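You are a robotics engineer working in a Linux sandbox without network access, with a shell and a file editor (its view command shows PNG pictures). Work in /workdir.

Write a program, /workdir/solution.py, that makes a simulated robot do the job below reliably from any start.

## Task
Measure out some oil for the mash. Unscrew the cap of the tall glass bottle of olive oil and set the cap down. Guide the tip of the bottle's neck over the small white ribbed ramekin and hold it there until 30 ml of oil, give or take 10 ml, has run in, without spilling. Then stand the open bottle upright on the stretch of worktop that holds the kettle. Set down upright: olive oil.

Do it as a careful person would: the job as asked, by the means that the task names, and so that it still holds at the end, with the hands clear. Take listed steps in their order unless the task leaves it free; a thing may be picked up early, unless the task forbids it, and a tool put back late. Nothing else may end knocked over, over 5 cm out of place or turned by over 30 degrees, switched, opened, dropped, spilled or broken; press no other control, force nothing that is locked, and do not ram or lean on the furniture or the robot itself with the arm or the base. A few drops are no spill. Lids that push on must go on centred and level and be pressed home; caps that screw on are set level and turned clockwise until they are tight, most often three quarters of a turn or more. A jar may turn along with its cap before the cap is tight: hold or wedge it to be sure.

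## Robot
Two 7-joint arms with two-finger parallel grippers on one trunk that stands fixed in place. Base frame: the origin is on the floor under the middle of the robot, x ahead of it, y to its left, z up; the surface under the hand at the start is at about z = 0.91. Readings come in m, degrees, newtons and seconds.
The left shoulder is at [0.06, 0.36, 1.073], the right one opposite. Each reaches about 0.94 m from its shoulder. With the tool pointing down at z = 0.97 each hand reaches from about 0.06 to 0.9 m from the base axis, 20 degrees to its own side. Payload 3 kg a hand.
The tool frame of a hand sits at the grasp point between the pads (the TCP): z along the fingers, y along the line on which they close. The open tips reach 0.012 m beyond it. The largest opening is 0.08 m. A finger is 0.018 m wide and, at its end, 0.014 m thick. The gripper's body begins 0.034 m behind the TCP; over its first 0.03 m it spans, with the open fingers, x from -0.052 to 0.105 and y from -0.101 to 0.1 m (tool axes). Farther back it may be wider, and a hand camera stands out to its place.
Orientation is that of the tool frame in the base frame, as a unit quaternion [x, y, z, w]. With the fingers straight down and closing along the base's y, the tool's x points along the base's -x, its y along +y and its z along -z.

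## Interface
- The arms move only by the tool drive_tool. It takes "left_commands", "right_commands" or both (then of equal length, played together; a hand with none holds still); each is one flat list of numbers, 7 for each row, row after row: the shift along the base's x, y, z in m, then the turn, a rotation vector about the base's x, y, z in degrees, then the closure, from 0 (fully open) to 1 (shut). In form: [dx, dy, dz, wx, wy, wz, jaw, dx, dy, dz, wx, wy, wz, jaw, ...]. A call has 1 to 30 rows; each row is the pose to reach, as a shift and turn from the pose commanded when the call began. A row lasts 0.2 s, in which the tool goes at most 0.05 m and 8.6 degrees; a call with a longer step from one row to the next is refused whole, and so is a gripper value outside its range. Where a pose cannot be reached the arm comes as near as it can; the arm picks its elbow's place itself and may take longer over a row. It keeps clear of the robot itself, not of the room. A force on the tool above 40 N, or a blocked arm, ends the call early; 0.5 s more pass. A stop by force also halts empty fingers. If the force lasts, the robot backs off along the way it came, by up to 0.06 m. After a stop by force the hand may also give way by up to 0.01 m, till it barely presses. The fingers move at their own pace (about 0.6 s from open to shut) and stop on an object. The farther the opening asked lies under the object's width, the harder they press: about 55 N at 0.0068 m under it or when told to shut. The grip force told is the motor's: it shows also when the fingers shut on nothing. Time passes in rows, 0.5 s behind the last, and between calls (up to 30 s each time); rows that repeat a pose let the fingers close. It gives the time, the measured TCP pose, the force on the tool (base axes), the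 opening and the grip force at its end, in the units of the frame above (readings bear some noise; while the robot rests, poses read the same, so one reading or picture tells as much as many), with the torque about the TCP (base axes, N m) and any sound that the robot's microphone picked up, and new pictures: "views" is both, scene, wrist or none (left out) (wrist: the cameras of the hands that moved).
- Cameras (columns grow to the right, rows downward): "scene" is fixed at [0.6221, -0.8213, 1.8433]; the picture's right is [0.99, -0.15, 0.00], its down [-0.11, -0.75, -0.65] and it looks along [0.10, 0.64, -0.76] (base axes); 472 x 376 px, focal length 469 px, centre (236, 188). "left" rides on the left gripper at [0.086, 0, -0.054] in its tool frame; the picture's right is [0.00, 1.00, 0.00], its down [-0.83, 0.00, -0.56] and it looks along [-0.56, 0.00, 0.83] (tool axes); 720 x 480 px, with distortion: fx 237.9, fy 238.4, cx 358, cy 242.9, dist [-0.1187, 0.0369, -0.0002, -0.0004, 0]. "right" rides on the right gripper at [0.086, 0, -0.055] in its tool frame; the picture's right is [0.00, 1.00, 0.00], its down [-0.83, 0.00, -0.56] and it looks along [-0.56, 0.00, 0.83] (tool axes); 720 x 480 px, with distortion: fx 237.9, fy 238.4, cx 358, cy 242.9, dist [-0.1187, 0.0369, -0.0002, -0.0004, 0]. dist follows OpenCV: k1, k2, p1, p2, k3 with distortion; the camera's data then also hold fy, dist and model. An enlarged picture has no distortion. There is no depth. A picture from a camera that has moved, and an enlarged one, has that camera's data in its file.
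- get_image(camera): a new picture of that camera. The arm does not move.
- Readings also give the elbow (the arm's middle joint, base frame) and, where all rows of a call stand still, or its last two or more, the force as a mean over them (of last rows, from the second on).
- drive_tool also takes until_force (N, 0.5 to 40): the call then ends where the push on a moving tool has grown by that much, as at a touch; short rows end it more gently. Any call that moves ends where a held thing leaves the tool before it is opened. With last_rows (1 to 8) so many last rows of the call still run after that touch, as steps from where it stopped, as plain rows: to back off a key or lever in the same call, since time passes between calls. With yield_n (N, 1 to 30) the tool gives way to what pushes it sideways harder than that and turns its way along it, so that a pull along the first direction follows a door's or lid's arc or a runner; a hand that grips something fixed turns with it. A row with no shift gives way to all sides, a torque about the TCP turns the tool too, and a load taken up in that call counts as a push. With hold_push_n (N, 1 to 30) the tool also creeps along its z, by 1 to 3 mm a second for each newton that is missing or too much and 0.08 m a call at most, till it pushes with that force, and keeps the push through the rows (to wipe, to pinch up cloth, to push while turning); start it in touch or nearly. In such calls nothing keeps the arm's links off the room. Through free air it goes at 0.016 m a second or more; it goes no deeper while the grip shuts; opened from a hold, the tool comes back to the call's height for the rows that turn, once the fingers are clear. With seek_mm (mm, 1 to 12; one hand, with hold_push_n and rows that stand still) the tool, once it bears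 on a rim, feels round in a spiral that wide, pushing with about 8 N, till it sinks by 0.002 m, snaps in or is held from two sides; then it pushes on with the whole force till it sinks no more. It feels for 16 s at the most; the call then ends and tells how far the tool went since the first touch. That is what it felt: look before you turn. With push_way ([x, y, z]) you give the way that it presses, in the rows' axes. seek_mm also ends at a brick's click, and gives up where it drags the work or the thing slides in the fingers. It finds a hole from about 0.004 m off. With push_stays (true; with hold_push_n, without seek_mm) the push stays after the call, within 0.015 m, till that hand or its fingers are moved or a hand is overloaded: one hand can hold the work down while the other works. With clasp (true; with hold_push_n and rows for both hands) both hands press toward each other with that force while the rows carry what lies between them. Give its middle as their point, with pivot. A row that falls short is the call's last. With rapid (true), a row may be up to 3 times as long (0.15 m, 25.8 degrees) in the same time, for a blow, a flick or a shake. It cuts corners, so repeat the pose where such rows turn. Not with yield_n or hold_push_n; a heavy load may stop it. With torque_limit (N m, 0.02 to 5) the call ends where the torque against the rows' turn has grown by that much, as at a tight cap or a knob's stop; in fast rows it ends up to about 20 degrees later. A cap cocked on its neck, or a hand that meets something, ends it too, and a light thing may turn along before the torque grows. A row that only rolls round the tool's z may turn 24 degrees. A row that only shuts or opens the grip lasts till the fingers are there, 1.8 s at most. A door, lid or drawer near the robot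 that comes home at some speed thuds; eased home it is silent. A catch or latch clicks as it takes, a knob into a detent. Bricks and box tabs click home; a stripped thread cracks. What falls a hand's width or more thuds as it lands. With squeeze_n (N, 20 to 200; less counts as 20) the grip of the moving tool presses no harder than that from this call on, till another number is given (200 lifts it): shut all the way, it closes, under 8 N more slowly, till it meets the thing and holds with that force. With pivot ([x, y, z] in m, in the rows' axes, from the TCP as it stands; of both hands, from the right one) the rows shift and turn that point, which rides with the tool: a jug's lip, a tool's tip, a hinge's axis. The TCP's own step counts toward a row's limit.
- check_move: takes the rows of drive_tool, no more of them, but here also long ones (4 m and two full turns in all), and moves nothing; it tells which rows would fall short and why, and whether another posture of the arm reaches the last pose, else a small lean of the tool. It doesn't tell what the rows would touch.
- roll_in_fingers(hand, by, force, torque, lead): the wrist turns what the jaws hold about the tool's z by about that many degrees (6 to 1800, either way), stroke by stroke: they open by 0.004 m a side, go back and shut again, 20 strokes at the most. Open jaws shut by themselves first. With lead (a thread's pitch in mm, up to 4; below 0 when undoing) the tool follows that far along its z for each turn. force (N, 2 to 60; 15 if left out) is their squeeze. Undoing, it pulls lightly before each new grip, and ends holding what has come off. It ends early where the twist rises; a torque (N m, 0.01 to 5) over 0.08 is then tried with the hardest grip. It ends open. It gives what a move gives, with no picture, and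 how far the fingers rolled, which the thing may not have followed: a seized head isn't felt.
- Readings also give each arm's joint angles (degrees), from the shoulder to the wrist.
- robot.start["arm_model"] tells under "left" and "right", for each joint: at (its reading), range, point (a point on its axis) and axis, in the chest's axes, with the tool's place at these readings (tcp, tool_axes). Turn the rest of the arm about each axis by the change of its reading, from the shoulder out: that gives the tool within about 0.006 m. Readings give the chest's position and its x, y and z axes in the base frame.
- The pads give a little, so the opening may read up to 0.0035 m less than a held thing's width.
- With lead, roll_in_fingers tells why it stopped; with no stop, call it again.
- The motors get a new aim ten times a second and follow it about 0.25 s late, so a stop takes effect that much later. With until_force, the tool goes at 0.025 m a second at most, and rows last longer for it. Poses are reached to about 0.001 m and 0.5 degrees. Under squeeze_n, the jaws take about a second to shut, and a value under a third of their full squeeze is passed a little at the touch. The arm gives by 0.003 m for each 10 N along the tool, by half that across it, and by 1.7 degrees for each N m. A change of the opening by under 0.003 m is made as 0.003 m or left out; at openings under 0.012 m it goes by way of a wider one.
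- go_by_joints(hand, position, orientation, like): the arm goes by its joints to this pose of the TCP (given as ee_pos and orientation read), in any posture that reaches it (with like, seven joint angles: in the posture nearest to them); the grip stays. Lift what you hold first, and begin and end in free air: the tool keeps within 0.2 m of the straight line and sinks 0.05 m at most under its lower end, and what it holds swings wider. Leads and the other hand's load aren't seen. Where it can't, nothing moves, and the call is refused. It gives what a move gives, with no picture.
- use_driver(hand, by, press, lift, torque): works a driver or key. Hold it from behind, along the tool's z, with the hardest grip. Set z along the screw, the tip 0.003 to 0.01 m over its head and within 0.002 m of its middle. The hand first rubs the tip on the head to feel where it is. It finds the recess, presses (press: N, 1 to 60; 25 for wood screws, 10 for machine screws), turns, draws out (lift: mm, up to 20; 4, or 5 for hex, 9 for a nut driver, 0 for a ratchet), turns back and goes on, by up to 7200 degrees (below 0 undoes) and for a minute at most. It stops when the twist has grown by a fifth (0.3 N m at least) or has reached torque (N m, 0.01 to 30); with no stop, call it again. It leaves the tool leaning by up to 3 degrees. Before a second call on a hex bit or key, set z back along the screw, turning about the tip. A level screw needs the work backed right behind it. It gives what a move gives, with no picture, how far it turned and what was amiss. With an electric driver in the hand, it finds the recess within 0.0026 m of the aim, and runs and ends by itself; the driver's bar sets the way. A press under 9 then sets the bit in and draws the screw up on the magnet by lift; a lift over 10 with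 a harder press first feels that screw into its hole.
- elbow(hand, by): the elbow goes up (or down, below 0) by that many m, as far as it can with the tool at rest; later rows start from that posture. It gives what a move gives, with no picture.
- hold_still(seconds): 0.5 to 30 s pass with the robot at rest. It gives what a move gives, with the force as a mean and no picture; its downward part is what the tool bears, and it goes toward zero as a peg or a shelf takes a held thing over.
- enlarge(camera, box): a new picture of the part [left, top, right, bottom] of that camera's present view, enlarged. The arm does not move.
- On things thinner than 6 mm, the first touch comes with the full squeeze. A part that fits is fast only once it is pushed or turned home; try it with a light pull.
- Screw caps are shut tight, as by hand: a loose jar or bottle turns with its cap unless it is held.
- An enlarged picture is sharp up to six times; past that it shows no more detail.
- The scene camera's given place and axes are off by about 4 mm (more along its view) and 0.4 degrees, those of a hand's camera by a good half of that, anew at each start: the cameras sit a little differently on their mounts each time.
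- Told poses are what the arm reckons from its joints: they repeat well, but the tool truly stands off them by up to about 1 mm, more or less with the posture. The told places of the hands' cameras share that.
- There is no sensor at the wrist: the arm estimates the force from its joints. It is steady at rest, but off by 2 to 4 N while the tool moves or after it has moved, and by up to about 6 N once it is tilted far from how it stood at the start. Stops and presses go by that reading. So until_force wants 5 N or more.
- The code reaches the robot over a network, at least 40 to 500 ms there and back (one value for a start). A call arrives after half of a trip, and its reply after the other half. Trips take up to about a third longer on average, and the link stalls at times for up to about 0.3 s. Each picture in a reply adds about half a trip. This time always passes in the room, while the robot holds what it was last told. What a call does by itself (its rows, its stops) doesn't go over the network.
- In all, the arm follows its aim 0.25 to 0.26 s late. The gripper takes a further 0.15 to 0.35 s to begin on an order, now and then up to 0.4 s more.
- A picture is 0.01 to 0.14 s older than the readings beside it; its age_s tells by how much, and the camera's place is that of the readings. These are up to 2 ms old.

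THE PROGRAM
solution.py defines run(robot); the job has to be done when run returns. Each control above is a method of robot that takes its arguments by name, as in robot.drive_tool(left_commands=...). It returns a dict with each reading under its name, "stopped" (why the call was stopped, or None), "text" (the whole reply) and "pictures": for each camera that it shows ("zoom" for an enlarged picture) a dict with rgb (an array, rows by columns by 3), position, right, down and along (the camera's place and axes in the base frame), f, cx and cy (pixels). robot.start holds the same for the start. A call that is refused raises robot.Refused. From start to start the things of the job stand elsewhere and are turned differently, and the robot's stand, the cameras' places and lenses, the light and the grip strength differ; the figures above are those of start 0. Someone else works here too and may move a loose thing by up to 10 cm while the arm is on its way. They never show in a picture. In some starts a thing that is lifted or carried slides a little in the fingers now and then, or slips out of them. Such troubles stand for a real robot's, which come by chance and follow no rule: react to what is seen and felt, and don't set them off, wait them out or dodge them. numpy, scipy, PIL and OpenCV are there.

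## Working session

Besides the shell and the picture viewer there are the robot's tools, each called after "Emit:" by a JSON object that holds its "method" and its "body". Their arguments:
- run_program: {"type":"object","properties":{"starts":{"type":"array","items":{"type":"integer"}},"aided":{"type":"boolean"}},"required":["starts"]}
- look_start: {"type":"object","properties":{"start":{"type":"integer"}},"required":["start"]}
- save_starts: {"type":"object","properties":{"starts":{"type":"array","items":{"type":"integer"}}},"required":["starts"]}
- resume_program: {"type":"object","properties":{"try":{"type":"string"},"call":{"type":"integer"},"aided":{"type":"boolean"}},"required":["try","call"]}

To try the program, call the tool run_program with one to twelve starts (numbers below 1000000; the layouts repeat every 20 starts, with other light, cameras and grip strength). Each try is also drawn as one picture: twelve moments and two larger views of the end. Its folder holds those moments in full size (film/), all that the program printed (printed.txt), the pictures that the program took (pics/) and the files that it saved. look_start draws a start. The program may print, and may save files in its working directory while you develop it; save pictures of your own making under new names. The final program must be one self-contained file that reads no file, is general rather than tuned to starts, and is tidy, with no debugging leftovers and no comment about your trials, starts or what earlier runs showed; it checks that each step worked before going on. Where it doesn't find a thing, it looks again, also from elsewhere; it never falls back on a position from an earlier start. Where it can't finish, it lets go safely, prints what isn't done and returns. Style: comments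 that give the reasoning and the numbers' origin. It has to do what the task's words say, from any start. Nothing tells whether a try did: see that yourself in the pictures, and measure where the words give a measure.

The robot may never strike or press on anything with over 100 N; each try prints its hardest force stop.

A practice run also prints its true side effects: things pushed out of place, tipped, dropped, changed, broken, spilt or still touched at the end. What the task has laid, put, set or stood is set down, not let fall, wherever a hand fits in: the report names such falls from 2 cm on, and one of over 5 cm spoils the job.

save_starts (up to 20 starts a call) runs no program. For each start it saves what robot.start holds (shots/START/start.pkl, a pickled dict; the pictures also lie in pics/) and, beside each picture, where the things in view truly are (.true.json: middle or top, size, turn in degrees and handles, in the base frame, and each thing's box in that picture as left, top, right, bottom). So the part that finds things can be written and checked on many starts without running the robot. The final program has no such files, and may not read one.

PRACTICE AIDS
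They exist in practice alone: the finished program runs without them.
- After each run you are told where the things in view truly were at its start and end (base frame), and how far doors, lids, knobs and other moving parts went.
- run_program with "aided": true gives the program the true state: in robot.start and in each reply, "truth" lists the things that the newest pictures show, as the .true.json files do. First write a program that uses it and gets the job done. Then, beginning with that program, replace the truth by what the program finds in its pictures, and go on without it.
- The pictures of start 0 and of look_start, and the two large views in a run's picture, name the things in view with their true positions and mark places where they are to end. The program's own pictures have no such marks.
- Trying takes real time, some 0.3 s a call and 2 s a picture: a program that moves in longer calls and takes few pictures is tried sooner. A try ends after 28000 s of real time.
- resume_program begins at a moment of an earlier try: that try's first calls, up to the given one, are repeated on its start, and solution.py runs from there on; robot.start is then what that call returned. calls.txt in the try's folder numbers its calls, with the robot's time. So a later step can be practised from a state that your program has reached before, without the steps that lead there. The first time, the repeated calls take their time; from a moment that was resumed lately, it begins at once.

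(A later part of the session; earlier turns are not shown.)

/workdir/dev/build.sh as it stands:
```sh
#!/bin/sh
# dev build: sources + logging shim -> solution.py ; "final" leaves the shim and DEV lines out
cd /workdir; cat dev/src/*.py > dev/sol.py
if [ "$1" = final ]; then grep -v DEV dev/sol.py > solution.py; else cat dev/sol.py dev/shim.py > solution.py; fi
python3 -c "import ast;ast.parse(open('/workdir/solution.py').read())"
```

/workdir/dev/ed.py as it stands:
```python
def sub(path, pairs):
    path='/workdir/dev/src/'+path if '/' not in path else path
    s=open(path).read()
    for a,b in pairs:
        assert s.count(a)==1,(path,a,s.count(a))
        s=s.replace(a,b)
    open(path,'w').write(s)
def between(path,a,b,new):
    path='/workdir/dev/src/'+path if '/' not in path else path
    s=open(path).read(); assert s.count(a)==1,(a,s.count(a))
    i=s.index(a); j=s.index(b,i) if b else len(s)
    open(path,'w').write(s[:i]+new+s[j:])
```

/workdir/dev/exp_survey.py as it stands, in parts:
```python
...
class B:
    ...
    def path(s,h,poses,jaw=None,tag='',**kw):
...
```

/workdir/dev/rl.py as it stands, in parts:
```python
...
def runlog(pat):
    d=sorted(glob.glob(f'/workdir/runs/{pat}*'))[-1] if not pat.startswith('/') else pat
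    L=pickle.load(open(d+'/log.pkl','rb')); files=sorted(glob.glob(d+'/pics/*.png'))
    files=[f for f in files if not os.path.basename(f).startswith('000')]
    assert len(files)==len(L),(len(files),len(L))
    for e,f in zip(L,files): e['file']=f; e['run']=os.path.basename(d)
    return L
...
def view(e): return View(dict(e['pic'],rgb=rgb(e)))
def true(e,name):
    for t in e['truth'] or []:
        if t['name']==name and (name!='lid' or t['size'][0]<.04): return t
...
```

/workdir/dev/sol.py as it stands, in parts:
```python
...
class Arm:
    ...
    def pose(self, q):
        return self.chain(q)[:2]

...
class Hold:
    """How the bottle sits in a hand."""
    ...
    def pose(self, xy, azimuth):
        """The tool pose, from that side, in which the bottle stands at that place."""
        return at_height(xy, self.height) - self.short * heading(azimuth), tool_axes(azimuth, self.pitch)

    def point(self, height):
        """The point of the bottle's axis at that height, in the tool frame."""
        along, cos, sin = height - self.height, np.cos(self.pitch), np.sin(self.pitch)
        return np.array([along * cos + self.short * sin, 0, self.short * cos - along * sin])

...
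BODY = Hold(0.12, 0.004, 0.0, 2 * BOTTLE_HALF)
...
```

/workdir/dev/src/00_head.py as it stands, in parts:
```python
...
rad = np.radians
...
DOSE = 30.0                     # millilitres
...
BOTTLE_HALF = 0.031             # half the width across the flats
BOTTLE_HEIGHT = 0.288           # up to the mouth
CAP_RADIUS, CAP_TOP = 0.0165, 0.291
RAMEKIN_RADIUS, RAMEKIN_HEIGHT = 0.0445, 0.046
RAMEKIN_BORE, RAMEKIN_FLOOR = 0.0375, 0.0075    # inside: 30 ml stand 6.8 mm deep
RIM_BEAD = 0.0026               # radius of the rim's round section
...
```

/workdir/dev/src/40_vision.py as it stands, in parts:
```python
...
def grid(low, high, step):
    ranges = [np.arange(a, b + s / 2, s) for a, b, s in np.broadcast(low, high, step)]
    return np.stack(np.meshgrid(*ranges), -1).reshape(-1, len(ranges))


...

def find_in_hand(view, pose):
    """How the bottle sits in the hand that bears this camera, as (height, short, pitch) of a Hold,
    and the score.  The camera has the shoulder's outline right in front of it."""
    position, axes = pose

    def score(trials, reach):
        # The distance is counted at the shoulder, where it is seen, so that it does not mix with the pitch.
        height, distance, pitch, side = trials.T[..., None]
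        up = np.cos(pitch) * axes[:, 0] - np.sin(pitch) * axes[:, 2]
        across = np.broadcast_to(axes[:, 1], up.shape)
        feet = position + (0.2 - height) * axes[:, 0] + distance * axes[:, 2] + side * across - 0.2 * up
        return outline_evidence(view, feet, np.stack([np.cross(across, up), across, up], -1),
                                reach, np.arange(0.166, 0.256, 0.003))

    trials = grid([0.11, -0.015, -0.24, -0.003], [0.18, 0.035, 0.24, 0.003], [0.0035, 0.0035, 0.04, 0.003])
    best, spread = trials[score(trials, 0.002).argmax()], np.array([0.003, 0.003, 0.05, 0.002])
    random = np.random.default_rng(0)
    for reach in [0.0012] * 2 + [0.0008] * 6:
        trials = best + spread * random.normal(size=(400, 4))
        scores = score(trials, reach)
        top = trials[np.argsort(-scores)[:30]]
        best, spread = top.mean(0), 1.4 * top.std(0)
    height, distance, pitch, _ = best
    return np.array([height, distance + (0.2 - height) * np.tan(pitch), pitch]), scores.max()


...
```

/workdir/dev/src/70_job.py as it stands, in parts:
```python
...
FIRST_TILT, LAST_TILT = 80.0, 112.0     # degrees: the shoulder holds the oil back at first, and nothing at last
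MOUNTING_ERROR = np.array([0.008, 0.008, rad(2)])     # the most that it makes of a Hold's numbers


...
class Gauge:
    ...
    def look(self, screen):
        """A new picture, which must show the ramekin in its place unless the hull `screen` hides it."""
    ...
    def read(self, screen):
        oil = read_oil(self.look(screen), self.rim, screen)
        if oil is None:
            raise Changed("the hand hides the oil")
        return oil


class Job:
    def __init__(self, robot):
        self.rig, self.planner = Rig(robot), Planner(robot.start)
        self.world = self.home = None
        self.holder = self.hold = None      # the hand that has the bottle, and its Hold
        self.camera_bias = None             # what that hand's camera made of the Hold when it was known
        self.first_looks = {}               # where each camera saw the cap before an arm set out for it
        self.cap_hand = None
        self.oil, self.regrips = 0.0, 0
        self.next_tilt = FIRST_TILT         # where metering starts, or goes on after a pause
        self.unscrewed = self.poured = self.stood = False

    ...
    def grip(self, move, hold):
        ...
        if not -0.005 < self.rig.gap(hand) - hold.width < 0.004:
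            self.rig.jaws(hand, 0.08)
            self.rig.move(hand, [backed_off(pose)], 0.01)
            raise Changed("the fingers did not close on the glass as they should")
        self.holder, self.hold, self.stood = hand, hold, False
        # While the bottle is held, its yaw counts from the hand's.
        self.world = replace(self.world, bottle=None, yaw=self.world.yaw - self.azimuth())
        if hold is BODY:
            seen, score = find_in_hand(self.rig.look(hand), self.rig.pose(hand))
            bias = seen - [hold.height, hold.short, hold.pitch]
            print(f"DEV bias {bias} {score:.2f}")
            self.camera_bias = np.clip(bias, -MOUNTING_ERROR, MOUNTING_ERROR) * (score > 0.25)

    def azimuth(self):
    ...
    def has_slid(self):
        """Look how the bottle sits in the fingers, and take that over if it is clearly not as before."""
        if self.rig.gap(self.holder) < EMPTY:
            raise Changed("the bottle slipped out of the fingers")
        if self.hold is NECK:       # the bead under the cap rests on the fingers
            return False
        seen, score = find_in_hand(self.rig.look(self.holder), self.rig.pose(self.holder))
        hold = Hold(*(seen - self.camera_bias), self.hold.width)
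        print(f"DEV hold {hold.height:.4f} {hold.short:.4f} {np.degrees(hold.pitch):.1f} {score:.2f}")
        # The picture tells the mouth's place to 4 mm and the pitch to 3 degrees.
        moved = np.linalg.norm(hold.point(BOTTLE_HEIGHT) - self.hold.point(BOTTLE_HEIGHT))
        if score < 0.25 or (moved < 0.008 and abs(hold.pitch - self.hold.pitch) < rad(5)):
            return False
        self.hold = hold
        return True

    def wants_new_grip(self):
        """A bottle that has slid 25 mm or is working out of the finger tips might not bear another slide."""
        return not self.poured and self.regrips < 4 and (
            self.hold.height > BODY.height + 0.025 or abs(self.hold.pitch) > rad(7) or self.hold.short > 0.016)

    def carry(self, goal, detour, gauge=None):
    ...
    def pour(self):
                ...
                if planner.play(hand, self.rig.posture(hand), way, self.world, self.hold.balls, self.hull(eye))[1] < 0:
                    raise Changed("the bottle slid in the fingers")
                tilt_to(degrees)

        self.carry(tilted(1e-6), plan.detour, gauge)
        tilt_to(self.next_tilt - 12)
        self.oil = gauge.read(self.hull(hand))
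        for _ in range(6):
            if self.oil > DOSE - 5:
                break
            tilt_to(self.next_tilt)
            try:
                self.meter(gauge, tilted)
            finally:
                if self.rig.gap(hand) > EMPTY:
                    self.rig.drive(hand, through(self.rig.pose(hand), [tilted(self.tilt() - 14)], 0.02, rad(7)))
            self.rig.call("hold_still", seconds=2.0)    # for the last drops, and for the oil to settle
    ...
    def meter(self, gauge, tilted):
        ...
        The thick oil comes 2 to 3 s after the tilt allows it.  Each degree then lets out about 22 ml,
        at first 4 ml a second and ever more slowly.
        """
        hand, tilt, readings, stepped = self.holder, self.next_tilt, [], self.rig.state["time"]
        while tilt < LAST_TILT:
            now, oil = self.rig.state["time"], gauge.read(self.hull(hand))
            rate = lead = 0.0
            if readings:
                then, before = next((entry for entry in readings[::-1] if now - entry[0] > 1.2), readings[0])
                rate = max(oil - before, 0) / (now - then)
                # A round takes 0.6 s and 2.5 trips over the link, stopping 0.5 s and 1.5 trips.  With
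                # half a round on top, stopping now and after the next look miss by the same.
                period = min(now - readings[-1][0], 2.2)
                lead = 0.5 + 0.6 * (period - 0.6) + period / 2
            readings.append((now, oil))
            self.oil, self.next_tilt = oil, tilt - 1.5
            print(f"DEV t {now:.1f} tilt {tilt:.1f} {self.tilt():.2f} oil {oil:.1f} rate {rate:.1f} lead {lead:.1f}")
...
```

View /workdir/dev/a.png

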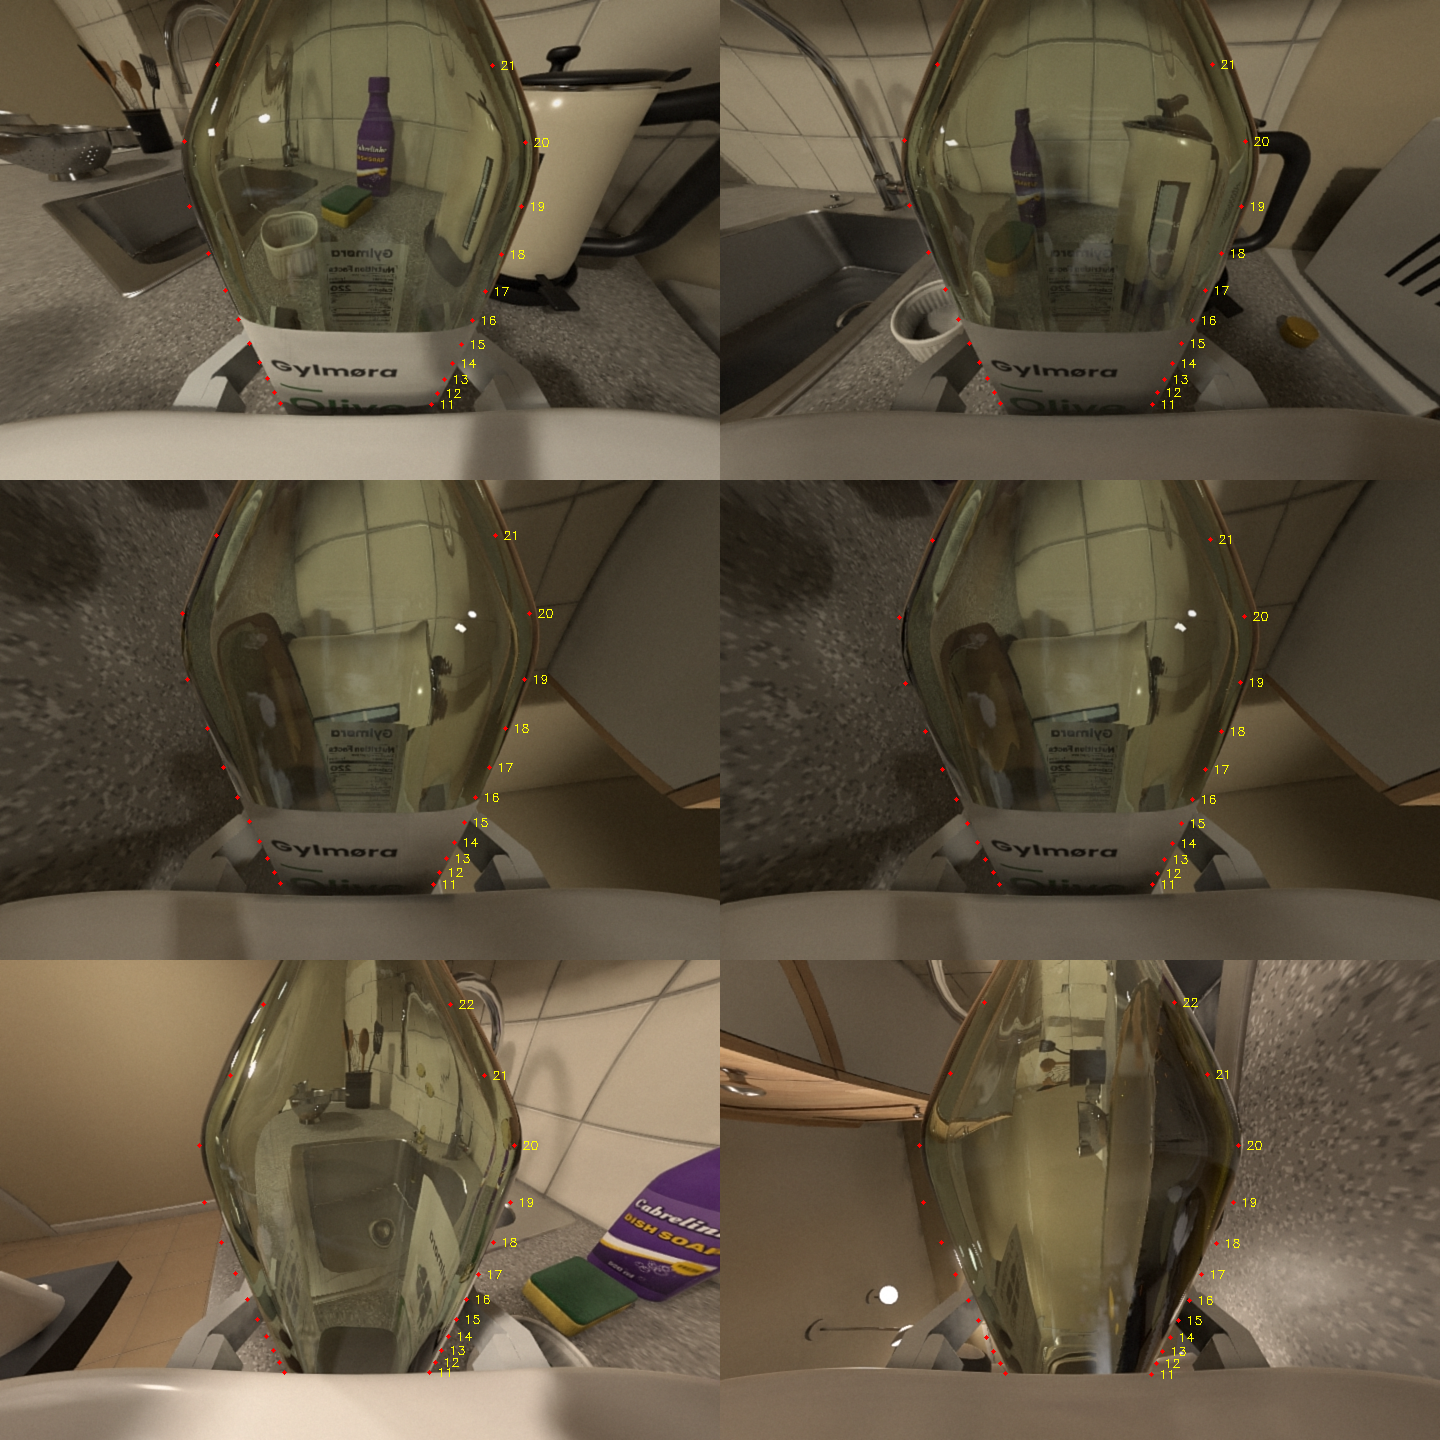

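```bash
cd /workdir; python3 - <<'EOF'
import sys; sys.path.insert(0,'/workdir/dev')
from ed import *
sub('00_head.py',[('0.0375, 0.0075 ','0.0375, 0.0078 '),
('BOTTLE_HEIGHT = 0.288           # up to the mouth\n','SHOULDER, BOTTLE_HEIGHT = 0.2, 0.288\n')])
sub('40_vision.py',[
('''def find_in_hand(view, pose):
    """How the bottle sits in the hand that bears this camera, as (height, short, pitch) of a Hold,
    and the score.  The camera has the shoulder's outline right in front of it."""
''','''def find_shoulder(view, pose):
    """Where the bottle's shoulder is in the hand that bears this camera (tool x and z), and the score.

    Only 6 cm of the outline show, which tell their place to a millimetre but hardly their slope.
    """
'''),
('''        # The distance is counted at the shoulder, where it is seen, so that it does not mix with the pitch.
        height, distance, pitch, side = trials.T[..., None]
''','''        x, z, pitch, y = trials.T[..., None]
'''),
('''position + (0.2 - height) * axes[:, 0] + distance * axes[:, 2] + side * across - 0.2 * up''','''position + x * axes[:, 0] + y * across + z * axes[:, 2] - SHOULDER * up'''),
('grid([0.11, -0.015, -0.24, -0.003], [0.18, 0.035, 0.24, 0.003]','grid([0.02, -0.015, -0.2, -0.003], [0.09, 0.035, 0.2, 0.003]'),
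('''    height, distance, pitch, _ = best
    return np.array([height, distance + (0.2 - height) * np.tan(pitch), pitch]), scores.max()
''','''    return best[:2], scores.max()
'''),
])
sub('70_job.py',[
('''MOUNTING_ERROR = np.array([0.008, 0.008, rad(2)])     # the most that it makes of a Hold's numbers
''',''),
('''# what that hand's camera made of the Hold when it was known''','''# how far off that hand's camera sees the bottle's shoulder'''),
('''            seen, score = find_in_hand(self.rig.look(hand), self.rig.pose(hand))
            bias = seen - [hold.height, hold.short, hold.pitch]
            print(f"DEV bias {bias} {score:.2f}")
            self.camera_bias = np.clip(bias, -MOUNTING_ERROR, MOUNTING_ERROR) * (score > 0.25)
''','''            # The bottle still stands, so the shoulder's place is known and the rest is the camera's error.
            seen, score = find_shoulder(self.rig.look(hand), self.rig.pose(hand))
            self.camera_bias = np.clip(seen - hold.point(SHOULDER)[::2], -0.008, 0.008) * (score > 0.2)
            print(f"DEV bias {seen - hold.point(SHOULDER)[::2]} {score:.2f}")
'''),
('''        seen, score = find_in_hand(self.rig.look(self.holder), self.rig.pose(self.holder))
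        hold = Hold(*(seen - self.camera_bias), self.hold.width)
''','''        seen, score = find_shoulder(self.rig.look(self.holder), self.rig.pose(self.holder))
        above, ahead = seen - self.camera_bias
        # A shift along the fingers comes mostly of a turn about the pads, and in part of a creep.
        pitch = np.arctan2(0.75 * (BODY.short - ahead), above)
        hold = Hold(SHOULDER - above, ahead + above * np.tan(pitch), pitch, BODY.width)
'''),
('''        # The picture tells the mouth's place to 4 mm and the pitch to 3 degrees.
        moved = np.linalg.norm(hold.point(BOTTLE_HEIGHT) - self.hold.point(BOTTLE_HEIGHT))
        if score < 0.25 or (moved < 0.008 and abs(hold.pitch - self.hold.pitch) < rad(5)):
''','''        # That tells the mouth's place to 4 mm; the ramekin leaves 25 mm to spare on all sides.
        if score < 0.2 or np.linalg.norm(hold.point(BOTTLE_HEIGHT) - self.hold.point(BOTTLE_HEIGHT)) < 0.008:
'''),
('''        return not self.poured and self.regrips < 4 and (
            self.hold.height > BODY.height + 0.025 or abs(self.hold.pitch) > rad(7) or self.hold.short > 0.016)
''','''        askew = self.hold.height > BODY.height + 0.025 or abs(self.hold.pitch) > rad(7)
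        return askew and not self.poured and self.regrips < 4
'''),
('if now - entry[0] > 1.2)','if now - entry[0] > 2.0)'),
('if self.oil > DOSE - 5:','if self.oil > DOSE - 4:'),
])
EOF
cat > dev/sum.py <<'EOF'
import sys,re,glob,numpy as np
def nums(s): return [float(x) for x in re.findall(r'-?\d+\.?\d*(?:e-?\d+)?',s)]
for d in sorted(sum((glob.glob('/workdir/runs/%s*'%p) for p in sys.argv[1:]),[]),key=lambda d:(d.split('/')[-1][:3],int(d.split('start')[-1]))):
    try: L=open(d+'/log.txt').read().split('\n')
    except OSError: continue
    out=[]; holds=[]; oil=[]; n=''; true={}; conf=[]; tilt=None; cpu=0; dq=0
    for l in L:
        if l.startswith('#'):
            n=l.split()[0]
            m=re.search(r'cpu ([\d.]+)',l); cpu=max(cpu,float(m[1])) if m else cpu
            if 'REFUSED' in l: out.append('\n  '+l[:200])
            elif ' STOP ' in l and 'come off' not in l and 'touch_down' not in l: out.append('\n  '+l[:110]+l[l.index(' STOP'):][:150])
            elif 'out of reach' in l or 'thud' in l: out.append('\n  '+l[:60]+l[l.index(' TEXT'):][:150])
        elif l.startswith('      TRUE'):
            name=l.split('TRUE ')[1].split(' (')[0]; v=np.array(nums(l[l.index('('):]))
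            if name in('ramekin','tumbler') and name in true and np.abs(v-true[name])[:3].max()>.0015: out.append('\n  %s MOVED %s %s->%s '%(n,name,true[name],v))
            true[name]=v
        elif l.startswith('DEV hold'): holds.append(nums(l))
        elif l.startswith('DEV t '):
            v=nums(l)
            if v[3]>=1: oil.append(('|%.1f° '%v[1] if v[1]!=tilt else '')+'%.0f'%v[3]); tilt=v[1]
        elif l.startswith('DEV oil'): oil.append('=%.1f'%nums(l)[0]); tilt=None
        elif l.startswith('DEV confirm'): conf.append(nums(l)[-1])
        elif l.startswith('DEV bottle'): out.append('bot:%s:%.2f'%(l.split()[2][0],nums(l)[-1]))
        elif l.startswith('DEV ramekin'): out.append('ram:%s:%.2f'%(l.split()[2][0],nums(l)[-1]))
        elif l.startswith(('DEV centre','DEV stood')): v=nums(l); out.append('%s:%.0fmm:%.2f'%(l.split()[1],1e3*np.hypot(*v[2:4]),v[-1]))
        elif l.startswith('DEV bias'): v=nums(l); out.append('bias:%.0f,%.0f:%.2f'%(v[0]*1e3,v[1]*1e3,v[2]))
        elif l.startswith('DEV look_at_cap'): out.append('cap:%.2f'%nums(l)[2])
        elif l.startswith('DEV cap'): pass
        elif l.startswith('DEV gauge look'): out.append(l[4:])
        elif l.startswith('DEV gauge'): v=nums(l); out.append('gauge:%.2f/%.2f'%(v[3],v[4]))
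        elif l.startswith('DEV'): out.append('<'+l[4:120]+'>')
        elif l.strip(): out.append('\n  %s %s'%(n,l[:200].replace('Planning anew','ANEW')))
    print('==',d.split('/')[-1],'cpu',cpu,'conf',min(conf or [0]),' '.join(out))
    if holds: H=np.array(holds); print('  hold h %.3f..%.3f pitch %.0f..%.0f score>=%.2f'%(H[:,0].min(),H[:,0].max(),H[:,2].min(),H[:,2].max(),H[:,3].min()),' oil',' '.join(oil))
EOF
sh dev/build.sh; python3 dev/sum.py 024; cat > /tmp/c.py <<'EOF'
import sys; sys.path.insert(0,'dev')
from rl import *
for r in ('024_start0','024_start3'):
  o=[]
  for e in runlog(r):
    if e['kind']!='zoom' and 0.05<e['state'][e['camera']+'_finger_gap']<0.07:
        h=e['camera']; s=e['state']; p=np.array(s[h+'_ee_pos']); R=Rotation.from_quat(s[h+'_orientation']).as_matrix()
        b,sc=find_shoulder(view(e),(p,R)); o.append('%.0f,%.1f'%(b[0]*1e3,b[1]*1e3))
  print(*o)
EOF
python3 /tmp/c.py
```

```text
== 024_start0 cpu 5.5 conf 0.87 bot:r:0.82 ram:r:0.81 centre:12mm:0.20 stood:4mm:0.25 
  #37 ANEW: the bottle now stands where there is room to work. bot:r:0.81 ram:r:0.81 centre:4mm:0.59 bias:-2,-2:-0.05 cap:0.41 cap:0.71 cap:0.61 gauge:0.77/0.82 stood:0mm:0.56 
  #235 Done: 31 ml of oil are in the ramekin, and the open bottle stands on the worktop.
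  hold h 0.119..0.122 pitch -4..6 score>=0.28  oil =0.0 =0.0 =0.0 |95.0° 2 6 9 12 18 22 22 25 26 26 |95.5° 27 30 =31.4
== 024_start3 cpu 2.7 conf 0.67 bot:r:0.25 bot:l:0.58 ram:r:0.79 centre:6mm:0.69 bias:-3,3:0.01 cap:0.40 cap:0.82 cap:0.55 gauge:0.88/0.96 
  #52 ANEW: the bottle slid in the fingers. ram:r:0.83 gauge:0.89/0.93 stood:6mm:0.73 
  #157 Done: 26 ml of oil are in the ramekin, and the open bottle stands on the worktop.
  hold h 0.119..0.128 pitch -5..-0 score>=0.45  oil |94.4° 2 6 9 12 18 19 23 25 25 27 =25.6
82,6.1 82,5.9 82,5.4 82,5.3 83,6.6 83,7.5 80,4.6 80,4.6 80,4.3 81,4.6 81,5.1 81,4.7 80,4.8 81,7.2 81,4.4 81,4.7 81,5.1 80,4.9 81,6.5 80,4.6 81,4.8 81,5.5 81,6.7 81,6.4 81,7.0 81,5.9 81,6.7 81,6.1 81,6.1 81,6.2 82,6.9 81,6.7 82,7.1 82,6.9 82,4.9 83,7.9
83,5.4 84,7.6 76,7.8 76,7.1 76,7.3 76,8.3 75,6.9 76,8.2 76,8.4 76,8.4 76,9.2 76,8.2 76,8.2 76,8.0 76,8.6 76,8.1 76,8.7 76,8.6 76,8.1 76,8.0 76,8.0 76,8.2 76,7.8 76,7.7 77,8.0
```

```bash
cd /workdir; sed -i 's/self.hold.point(BOTTLE_HEIGHT)) < 0.008:/self.hold.point(BOTTLE_HEIGHT)) < 0.01:/' dev/src/70_job.py; sh dev/build.sh
```

```text
(no output)
```

Emit:
{"method": "run_program", "body": {"starts": [2,4,6,7,8,9], "aided": true}}

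```text
start 2: the program ran to its end; ended at 301 s after 195 calls; force stops 0; side effects: none; picture: runs/025_start2/film.png
truly, at the start (base frame, m): olive oil bottle middle [0.738, -0.226, 1.054], turned 132.0 degrees; ramekin middle [0.581, -0.098, 0.933], turned -29.0 degrees; right kitchen unit worktop top [0.788, -0.199, 0.91], turned -90.0 degrees; lid middle [0.738, -0.226, 1.191], turned 132.0 degrees
truly, at the end (base frame, m): olive oil bottle middle [0.626, -0.228, 1.054], turned -171.0 degrees; ramekin middle [0.581, -0.098, 0.933], turned -29.0 degrees; right kitchen unit worktop top [0.788, -0.199, 0.91], turned -90.0 degrees
truly, parts that move: kettle lid turns from 0 (shut) to 82 (open) degrees: -0 at the start, -0 to -0 on the way, -0 at the end; kettle switch turns from 0 (shut) to 14 (open) degrees: 0 at the start, 0 to 0 on the way, 0 at the end; kitchen unit cupboard drawer slides from 0 (shut) to 475 (open) mm: 0 at the start, 0 to 0 on the way, 0 at the end; right wall cupboard cupboard door turns from 0 (shut) to 94 (open) degrees: 0 at the start, 0 to 0 on the way, 0 at the end; microwave door turns from 0 (shut) to 100 (open) degrees: 0 at the start, 0 to 0 on the way, 0 at the end; tap spout turns from 0 (shut) to 60 (open) degrees: 0 at the start, 0 to 0 on the way, 0 at the end; tap lever turns from 0 (shut) to 40 (open) degrees: -0 at the start, -0 to -0 on the way, -0 at the end
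Planning anew: the bottle now stands where there is room to work.
Done: 27 ml of oil are in the ramekin, and the open bottle stands on the worktop.

start 4: the program ran to its end; ended at 472 s after 464 calls; force stops 0; side effects: none; picture: runs/025_start4/film.png
truly, at the start (base frame, m): olive oil bottle middle [0.721, -0.234, 1.054], turned 134.0 degrees; ramekin middle [0.602, -0.127, 0.933], turned 160.0 degrees; right kitchen unit worktop top [0.788, -0.099, 0.91], turned -90.0 degrees; lid middle [0.721, -0.234, 1.191], turned 134.0 degrees; tumbler middle [0.607, -0.3, 0.956], turned -180.0 degrees
truly, at the end (base frame, m): olive oil bottle middle [0.658, 0.016, 1.054], turned 155.0 degrees; ramekin middle [0.602, -0.127, 0.933], turned 160.0 degrees; right kitchen unit worktop top [0.788, -0.099, 0.91], turned -90.0 degrees
truly, parts that move: kettle lid turns from 0 (shut) to 82 (open) degrees: -0 at the start, -0 to -0 on the way, -0 at the end; kettle switch turns from 0 (shut) to 14 (open) degrees: 0 at the start, 0 to 0 on the way, 0 at the end; kitchen unit cupboard drawer slides from 0 (shut) to 475 (open) mm: 0 at the start, 0 to 0 on the way, 0 at the end; tap spout turns from 0 (shut) to 60 (open) degrees: 0 at the start, 0 to 0 on the way, 0 at the end
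Planning anew: the ramekin has been moved.
Planning anew: the left arm's way was refused: it found no way there; nothing moved.
Planning anew: the left arm's way was refused: it found no way there; nothing moved.
Planning anew: the ramekin has been moved.
Giving up: there are 0 ml in the ramekin.
Not done: measuring the oil (0 ml so far); standing the bottle.

start 6: the program ran to its end; ended at 296 s after 220 calls; force stops 0; side effects: none; picture: runs/025_start6/film.png
truly, at the start (base frame, m): olive oil bottle middle [0.668, -0.253, 1.054], turned -98.0 degrees; ramekin middle [0.566, 0.074, 0.933], turned -145.0 degrees; right kitchen unit worktop top [0.788, -0.149, 0.91], turned -90.0 degrees; lid middle [0.668, -0.253, 1.191], turned -98.0 degrees
truly, at the end (base frame, m): olive oil bottle middle [0.566, -0.076, 1.054], turned -89.0 degrees; ramekin middle [0.566, 0.074, 0.933], turned -145.0 degrees; right kitchen unit worktop top [0.788, -0.149, 0.91], turned -90.0 degrees
truly, parts that move: kettle lid turns from 0 (shut) to 82 (open) degrees: -0 at the start, -0 to -0 on the way, -0 at the end; kettle switch turns from 0 (shut) to 14 (open) degrees: 0 at the start, 0 to 0 on the way, 0 at the end; kitchen unit cupboard drawer slides from 0 (shut) to 475 (open) mm: 0 at the start, 0 to 0 on the way, 0 at the end; microwave door turns from 0 (shut) to 100 (open) degrees: 0 at the start, 0 to 0 on the way, 0 at the end; microwave turntable turns from 0 (shut) to 90 (open) degrees: 0 at the start, 0 to 0 on the way, 0 at the end; tap spout turns from 0 (shut) to 60 (open) degrees: 0 at the start, 0 to 0 on the way, 0 at the end
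Planning anew: the bottle now stands where there is room to work.
Planning anew: the right arm left its way: another posture.
While clearing away: the left arm's way was refused: it found no way there; nothing moved.
Done: 35 ml of oil are in the ramekin, and the open bottle stands on the worktop.

start 7: the program ran to its end; ended at 198 s after 147 calls; force stops 0; side effects: none; picture: runs/025_start7/film.png
truly, at the start (base frame, m): olive oil bottle middle [0.664, -0.147, 1.054], turned 60.0 degrees; ramekin middle [0.532, -0.103, 0.933], turned -163.0 degrees; right kitchen unit worktop top [0.788, -0.149, 0.91], turned -90.0 degrees; lid middle [0.664, -0.147, 1.191], turned 60.0 degrees; tumbler middle [0.563, -0.35, 0.956], turned 180.0 degrees
truly, at the end (base frame, m): olive oil bottle middle [0.68, -0.086, 1.054], turned 96.0 degrees; ramekin middle [0.532, -0.103, 0.933], turned -163.0 degrees; right kitchen unit worktop top [0.788, -0.149, 0.91], turned -90.0 degrees
truly, parts that move: kettle lid turns from 0 (shut) to 82 (open) degrees: -0 at the start, -0 to -0 on the way, -0 at the end; kettle switch turns from 0 (shut) to 14 (open) degrees: 0 at the start, 0 to 0 on the way, 0 at the end; kitchen unit cupboard drawer slides from 0 (shut) to 475 (open) mm: 0 at the start, 0 to 0 on the way, 0 at the end; microwave door turns from 0 (shut) to 100 (open) degrees: 0 at the start, 0 to 0 on the way, 0 at the end; microwave turntable turns from 0 (shut) to 90 (open) degrees: 0 at the start, 0 to 0 on the way, 0 at the end; tap spout turns from 0 (shut) to 60 (open) degrees: 0 at the start, 0 to 0 on the way, 0 at the end; tap lever turns from 0 (shut) to 40 (open) degrees: -0 at the start, -0 to -0 on the way, -0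 at the end
Done: 28 ml of oil are in the ramekin, and the open bottle stands on the worktop.

start 8: the program ran to its end; ended at 200 s after 164 calls; force stops 0; side effects: none; picture: runs/025_start8/film.png
truly, at the start (base frame, m): olive oil bottle middle [0.503, -0.121, 1.054], turned 95.0 degrees; ramekin middle [0.69, 0.055, 0.933], turned -31.0 degrees; right kitchen unit worktop top [0.788, -0.149, 0.91], turned -90.0 degrees; lid middle [0.503, -0.121, 1.191], turned 95.0 degrees; tumbler middle [0.578, -0.35, 0.956], turned 180.0 degrees
truly, at the end (base frame, m): olive oil bottle middle [0.591, -0.039, 1.054], turned 133.0 degrees; ramekin middle [0.69, 0.055, 0.933], turned -31.0 degrees; right kitchen unit worktop top [0.788, -0.149, 0.91], turned -90.0 degrees
truly, parts that move: kitchen unit cupboard drawer slides from 0 (shut) to 475 (open) mm: 0 at the start, 0 to 0 on the way, 0 at the end; kettle switch turns from 0 (shut) to 14 (open) degrees: 0 at the start, 0 to 0 on the way, 0 at the end; kettle lid turns from 0 (shut) to 82 (open) degrees: -0 at the start, -0 to -0 on the way, -0 at the end; tap lever turns from 0 (shut) to 40 (open) degrees: -0 at the start, -0 to -0 on the way, -0 at the end; tap spout turns from 0 (shut) to 60 (open) degrees: 0 at the start, 0 to 0 on the way, 0 at the end
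Giving up: there are 0 ml in the ramekin.
Not done: measuring the oil (0 ml so far); standing the bottle.

start 9: the program ran to its end; ended at 241 s after 171 calls; force stops 0; side effects: none; picture: runs/025_start9/film.png
truly, at the start (base frame, m): olive oil bottle middle [0.632, 0.14, 1.054], turned 78.0 degrees; ramekin middle [0.527, -0.144, 0.933], turned -84.0 degrees; right kitchen unit worktop top [0.788, -0.099, 0.91], turned -90.0 degrees; lid middle [0.632, 0.14, 1.191], turned 78.0 degrees
truly, at the end (base frame, m): olive oil bottle middle [0.658, -0.072, 1.054], turned 54.0 degrees; ramekin middle [0.576, -0.2, 0.933], turned -82.0 degrees; right kitchen unit worktop top [0.788, -0.099, 0.91], turned -90.0 degrees
truly, parts that move: kettle switch turns from 0 (shut) to 14 (open) degrees: 0 at the start, 0 to 0 on the way, 0 at the end; kettle lid turns from 0 (shut) to 82 (open) degrees: -0 at the start, -0 to -0 on the way, -0 at the end; microwave door turns from 0 (shut) to 100 (open) degrees: 0 at the start, 0 to 0 on the way, 0 at the end; tap spout turns from 0 (shut) to 60 (open) degrees: 0 at the start, 0 to 0 on the way, 0 at the end; kitchen unit cupboard drawer slides from 0 (shut) to 475 (open) mm: 0 at the start, 0 to 0 on the way, 0 at the end
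Planning anew: the ramekin is no longer where it stood.
Planning anew: the bottle slid in the fingers.
Done: 27 ml of oil are in the ramekin, and the open bottle stands on the worktop.
```

```bash
cd /workdir; python3 dev/sum.py 025
```

```text
== 025_start2 cpu 5.1 conf 0.52 bot:r:0.90 ram:r:0.88 
  #14 REFUSED go_by_joints it found no way there; nothing moved 
  #16 REFUSED go_by_joints it found no way there; nothing moved centre:5mm:0.43 stood:1mm:0.31 
  #40 ANEW: the bottle now stands where there is room to work. bot:r:0.11 bot:l:0.64 ram:r:0.87 centre:10mm:0.53 bias:4,4:0.51 cap:0.43 cap:0.82 cap:0.41 gauge:0.96/0.80 stood:4mm:0.61 
  #195 Done: 27 ml of oil are in the ramekin, and the open bottle stands on the worktop.
  hold h 0.120..0.121 pitch -0..1 score>=0.39  oil |93.8° 5 11 14 20 20 22 25 26 29 =27.4
== 025_start4 cpu 5.0 conf 0.63 bot:r:0.86 ram:r:0.88 centre:4mm:0.25 stood:3mm:0.28 
  #38 ANEW: the bottle now stands where there is room to work. bot:r:0.89 ram:r:0.88 centre:1mm:0.58 bias:-2,-3:0.47 cap:0.80 cap:0.45 
  #73 ANEW: the left hand fell short: out of reach. ram:s:0.28 ram:l:0.93 cap:0.50 
  #94 REFUSED go_by_joints it found no way there; nothing moved 
  #96 REFUSED go_by_joints it found no way there; nothing moved 
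  #96 ANEW: the left arm's way was refused: it found no way there; nothing moved. ram:l:0.99 
  #100 REFUSED go_by_joints it found no way there; nothing moved 
  #101 REFUSED go_by_joints it found no way there; nothing moved 
  #102 REFUSED go_by_joints it found no way there; nothing moved 
  #102 ANEW: the left arm's way was refused: it found no way there; nothing moved. ram:l:0.92 
  #107 REFUSED go_by_joints it found no way there; nothing moved 
  #108 REFUSED go_by_joints it found no way there; nothing moved 
  #109 REFUSED go_by_joints it found no way there; nothing moved 
  #109 ANEW: the left arm's way was refused: it found no way there; nothing moved. ram:l:0.97 
  #112 REFUSED go_by_joints it found no way there; nothing moved 
  #113 REFUSED go_by_joints it found no way there; nothing moved 
  #115 REFUSED go_by_joints it found no way there; nothing moved 
  #115 ANEW: the left arm's way was refused: it found no way there; nothing moved. ram:l:0.96 
  #119 REFUSED go_by_joints it found no way there; nothing moved 
  #120 REFUSED go_by_joints it found no way there; nothing moved 
  #122 REFUSED go_by_joints it found no way there; nothing moved 
  #122 ANEW: the left arm's way was refused: it found no way there; nothing moved. ram:l:0.91 
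  #125 REFUSED go_by_joints it found no way there; nothing moved 
  #126 REFUSED go_by_joints it found no way there; nothing moved 
  #126 ANEW: the left arm's way was refused: it found no way there; nothing moved. ram:l:0.91 
  #129 REFUSED go_by_joints it found no way there; nothing moved 
  #130 REFUSED go_by_joints it found no way there; nothing moved 
  #131 REFUSED go_by_joints it found no way there; nothing moved 
  #131 ANEW: the left arm's way was refused: it found no way there; nothing moved. ram:l:0.91 
  #134 REFUSED go_by_joints it found no way there; nothing moved 
  #135 REFUSED go_by_joints it found no way there; nothing moved 
  #136 REFUSED go_by_joints it found no way there; nothing moved 
  #136 ANEW: the left arm's way was refused: it found no way there; nothing moved. ram:l:0.91 
  #139 REFUSED go_by_joints it found no way there; nothing moved 
  #140 REFUSED go_by_joints it found no way there; nothing moved 
  #141 REFUSED go_by_joints it found no way there; nothing moved 
  #141 ANEW: the left arm's way was refused: it found no way there; nothing moved. ram:l:0.91 
  #145 REFUSED go_by_joints it found no way there; nothing moved 
  #146 REFUSED go_by_joints it found no way there; nothing moved 
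  #147 REFUSED go_by_joints it found no way there; nothing moved 
  #147 ANEW: the left arm's way was refused: it found no way there; nothing moved. ram:l:0.93 
  #150 REFUSED go_by_joints it found no way there; nothing moved 
  #151 REFUSED go_by_joints it found no way there; nothing moved 
  #152 REFUSED go_by_joints it found no way there; nothing moved 
  #154 REFUSED go_by_joints it found no way there; nothing moved 
  #154 ANEW: the left arm's way was refused: it found no way there; nothing moved. ram:l:0.92 gauge:0.90/0.80 gauge look [-0.0006 -0.0041] 0.65 
  #167 ANEW: the ramekin has been moved. ram:l:0.65 
  #170 REFUSED go_by_joints it found no way there; nothing moved 
  #171 REFUSED go_by_joints it found no way there; nothing moved 
  #172 REFUSED go_by_joints it found no way there; nothing moved 
  #172 ANEW: the left arm's way was refused: it found no way there; nothing moved. ram:l:0.65 
  #175 REFUSED go_by_joints it found no way there; nothing moved 
  #176 REFUSED go_by_joints it found no way there; nothing moved 
  #177 REFUSED go_by_joints it found no way there; nothing moved 
  #177 ANEW: the left arm's way was refused: it found no way there; nothing moved. ram:l:0.64 gauge:0.67/0.86 gauge look [-0.0041  0.0011] 0.80 
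  #331 ANEW: the ramekin has been moved. ram:l:0.86 gauge:0.64/0.97 
  #448 Giving up: there are 0 ml in the ramekin. stood:5mm:0.62 
  #464 Not done: measuring the oil (0 ml so far); standing the bottle.
  hold h 0.116..0.118 pitch -2..-0 score>=0.33  oil |92.0° 1 |92.6° 10 13 18 20 25 26 =0.0 |93.5° 30 =0.0 |93.8° 40 =0.0 |93.5° 43 =0.0 |94.4° 48 =0.0 |94.4° 56 =0.0 |95.3° 60 =0.0 |95.0° 63 =0.0 |95.3° 65 =0.0 |96.2° 70 =0.0 |95.9° 73 =0.0
== 025_start6 cpu 11.2 conf 0.86 bot:r:0.86 ram:r:0.78 centre:2mm:0.42 stood:0mm:0.41 
  #32 ANEW: the bottle now stands where there is room to work. bot:r:0.36 ram:r:0.81 centre:7mm:0.41 bias:4,1:0.45 cap:0.29 cap:0.76 cap:0.42 
  #77 ANEW: the right arm left its way: another posture. ram:r:0.77 gauge:0.45/0.61 stood:1mm:0.41 
  #216 REFUSED go_by_joints it found no way there; nothing moved 
  #218 REFUSED go_by_joints it found no way there; nothing moved 
  #220 REFUSED go_by_joints it found no way there; nothing moved 
  #220 While clearing away: the left arm's way was refused: it found no way there; nothing moved. 
  #220 Done: 35 ml of oil are in the ramekin, and the open bottle stands on the worktop.
  hold h 0.119..0.122 pitch -1..0 score>=0.38  oil |94.4° 6 12 13 19 25 =24.7 |92.9° 25 25 25 |93.4° 25 25 25 |93.9° 25 25 25 |94.4° 25 25 25 |94.9° 25 25 25 |95.4° 25 32 =35.3
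== 025_start7 cpu 2.8 conf 0.82 bot:r:0.31 bot:l:0.90 ram:r:0.92 centre:3mm:0.68 bias:1,-1:0.47 cap:0.25 cap:0.74 cap:0.49 gauge:0.92/0.64 stood:1mm:0.72 
  #147 Done: 28 ml of oil are in the ramekin, and the open bottle stands on the worktop.
  hold h 0.119..0.126 pitch -2..-0 score>=0.41  oil |93.8° 2 7 11 13 18 22 23 26 26 28 29 =28.3
== 025_start8 cpu 2.9 conf 0.76 bot:r:0.14 bot:l:0.16 bot:s:0.16 bot:r:0.60 ram:r:0.75 centre:7mm:0.52 bias:3,-4:0.46 cap:0.70 cap:0.41 cap:0.58 gauge:0.76/0.71 
  #150 Giving up: there are 0 ml in the ramekin. stood:3mm:0.51 
  #164 Not done: measuring the oil (0 ml so far); standing the bottle.
  hold h 0.118..0.145 pitch -1..2 score>=0.25  oil =0.0 =0.0 =0.0 =0.0 =0.0 =0.0
== 025_start9 cpu 5.2 conf 0.87 bot:r:0.22 bot:l:0.75 ram:r:0.92 centre:8mm:0.64 bias:-1,2:0.52 cap:0.89 cap:0.60 cap:0.22 
  #44 MOVED ramekin [  0.527  -0.144   0.933 -84.      0.   ]->[  0.576  -0.2     0.933 -82.      0.   ]  gauge:0.21/0.40 
  #45 ANEW: the ramekin is no longer where it stood. ram:l:0.75 gauge:0.81/0.84 
  #52 ANEW: the bottle slid in the fingers. ram:l:0.81 stood:1mm:0.54 centre:0mm:0.55 bias:-1,-2:0.49 gauge:0.72/0.88 stood:1mm:0.58 
  #171 Done: 27 ml of oil are in the ramekin, and the open bottle stands on the worktop.
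  hold h 0.119..0.162 pitch -0..2 score>=0.31  oil |95.0° 6 12 19 24 =26.5
```

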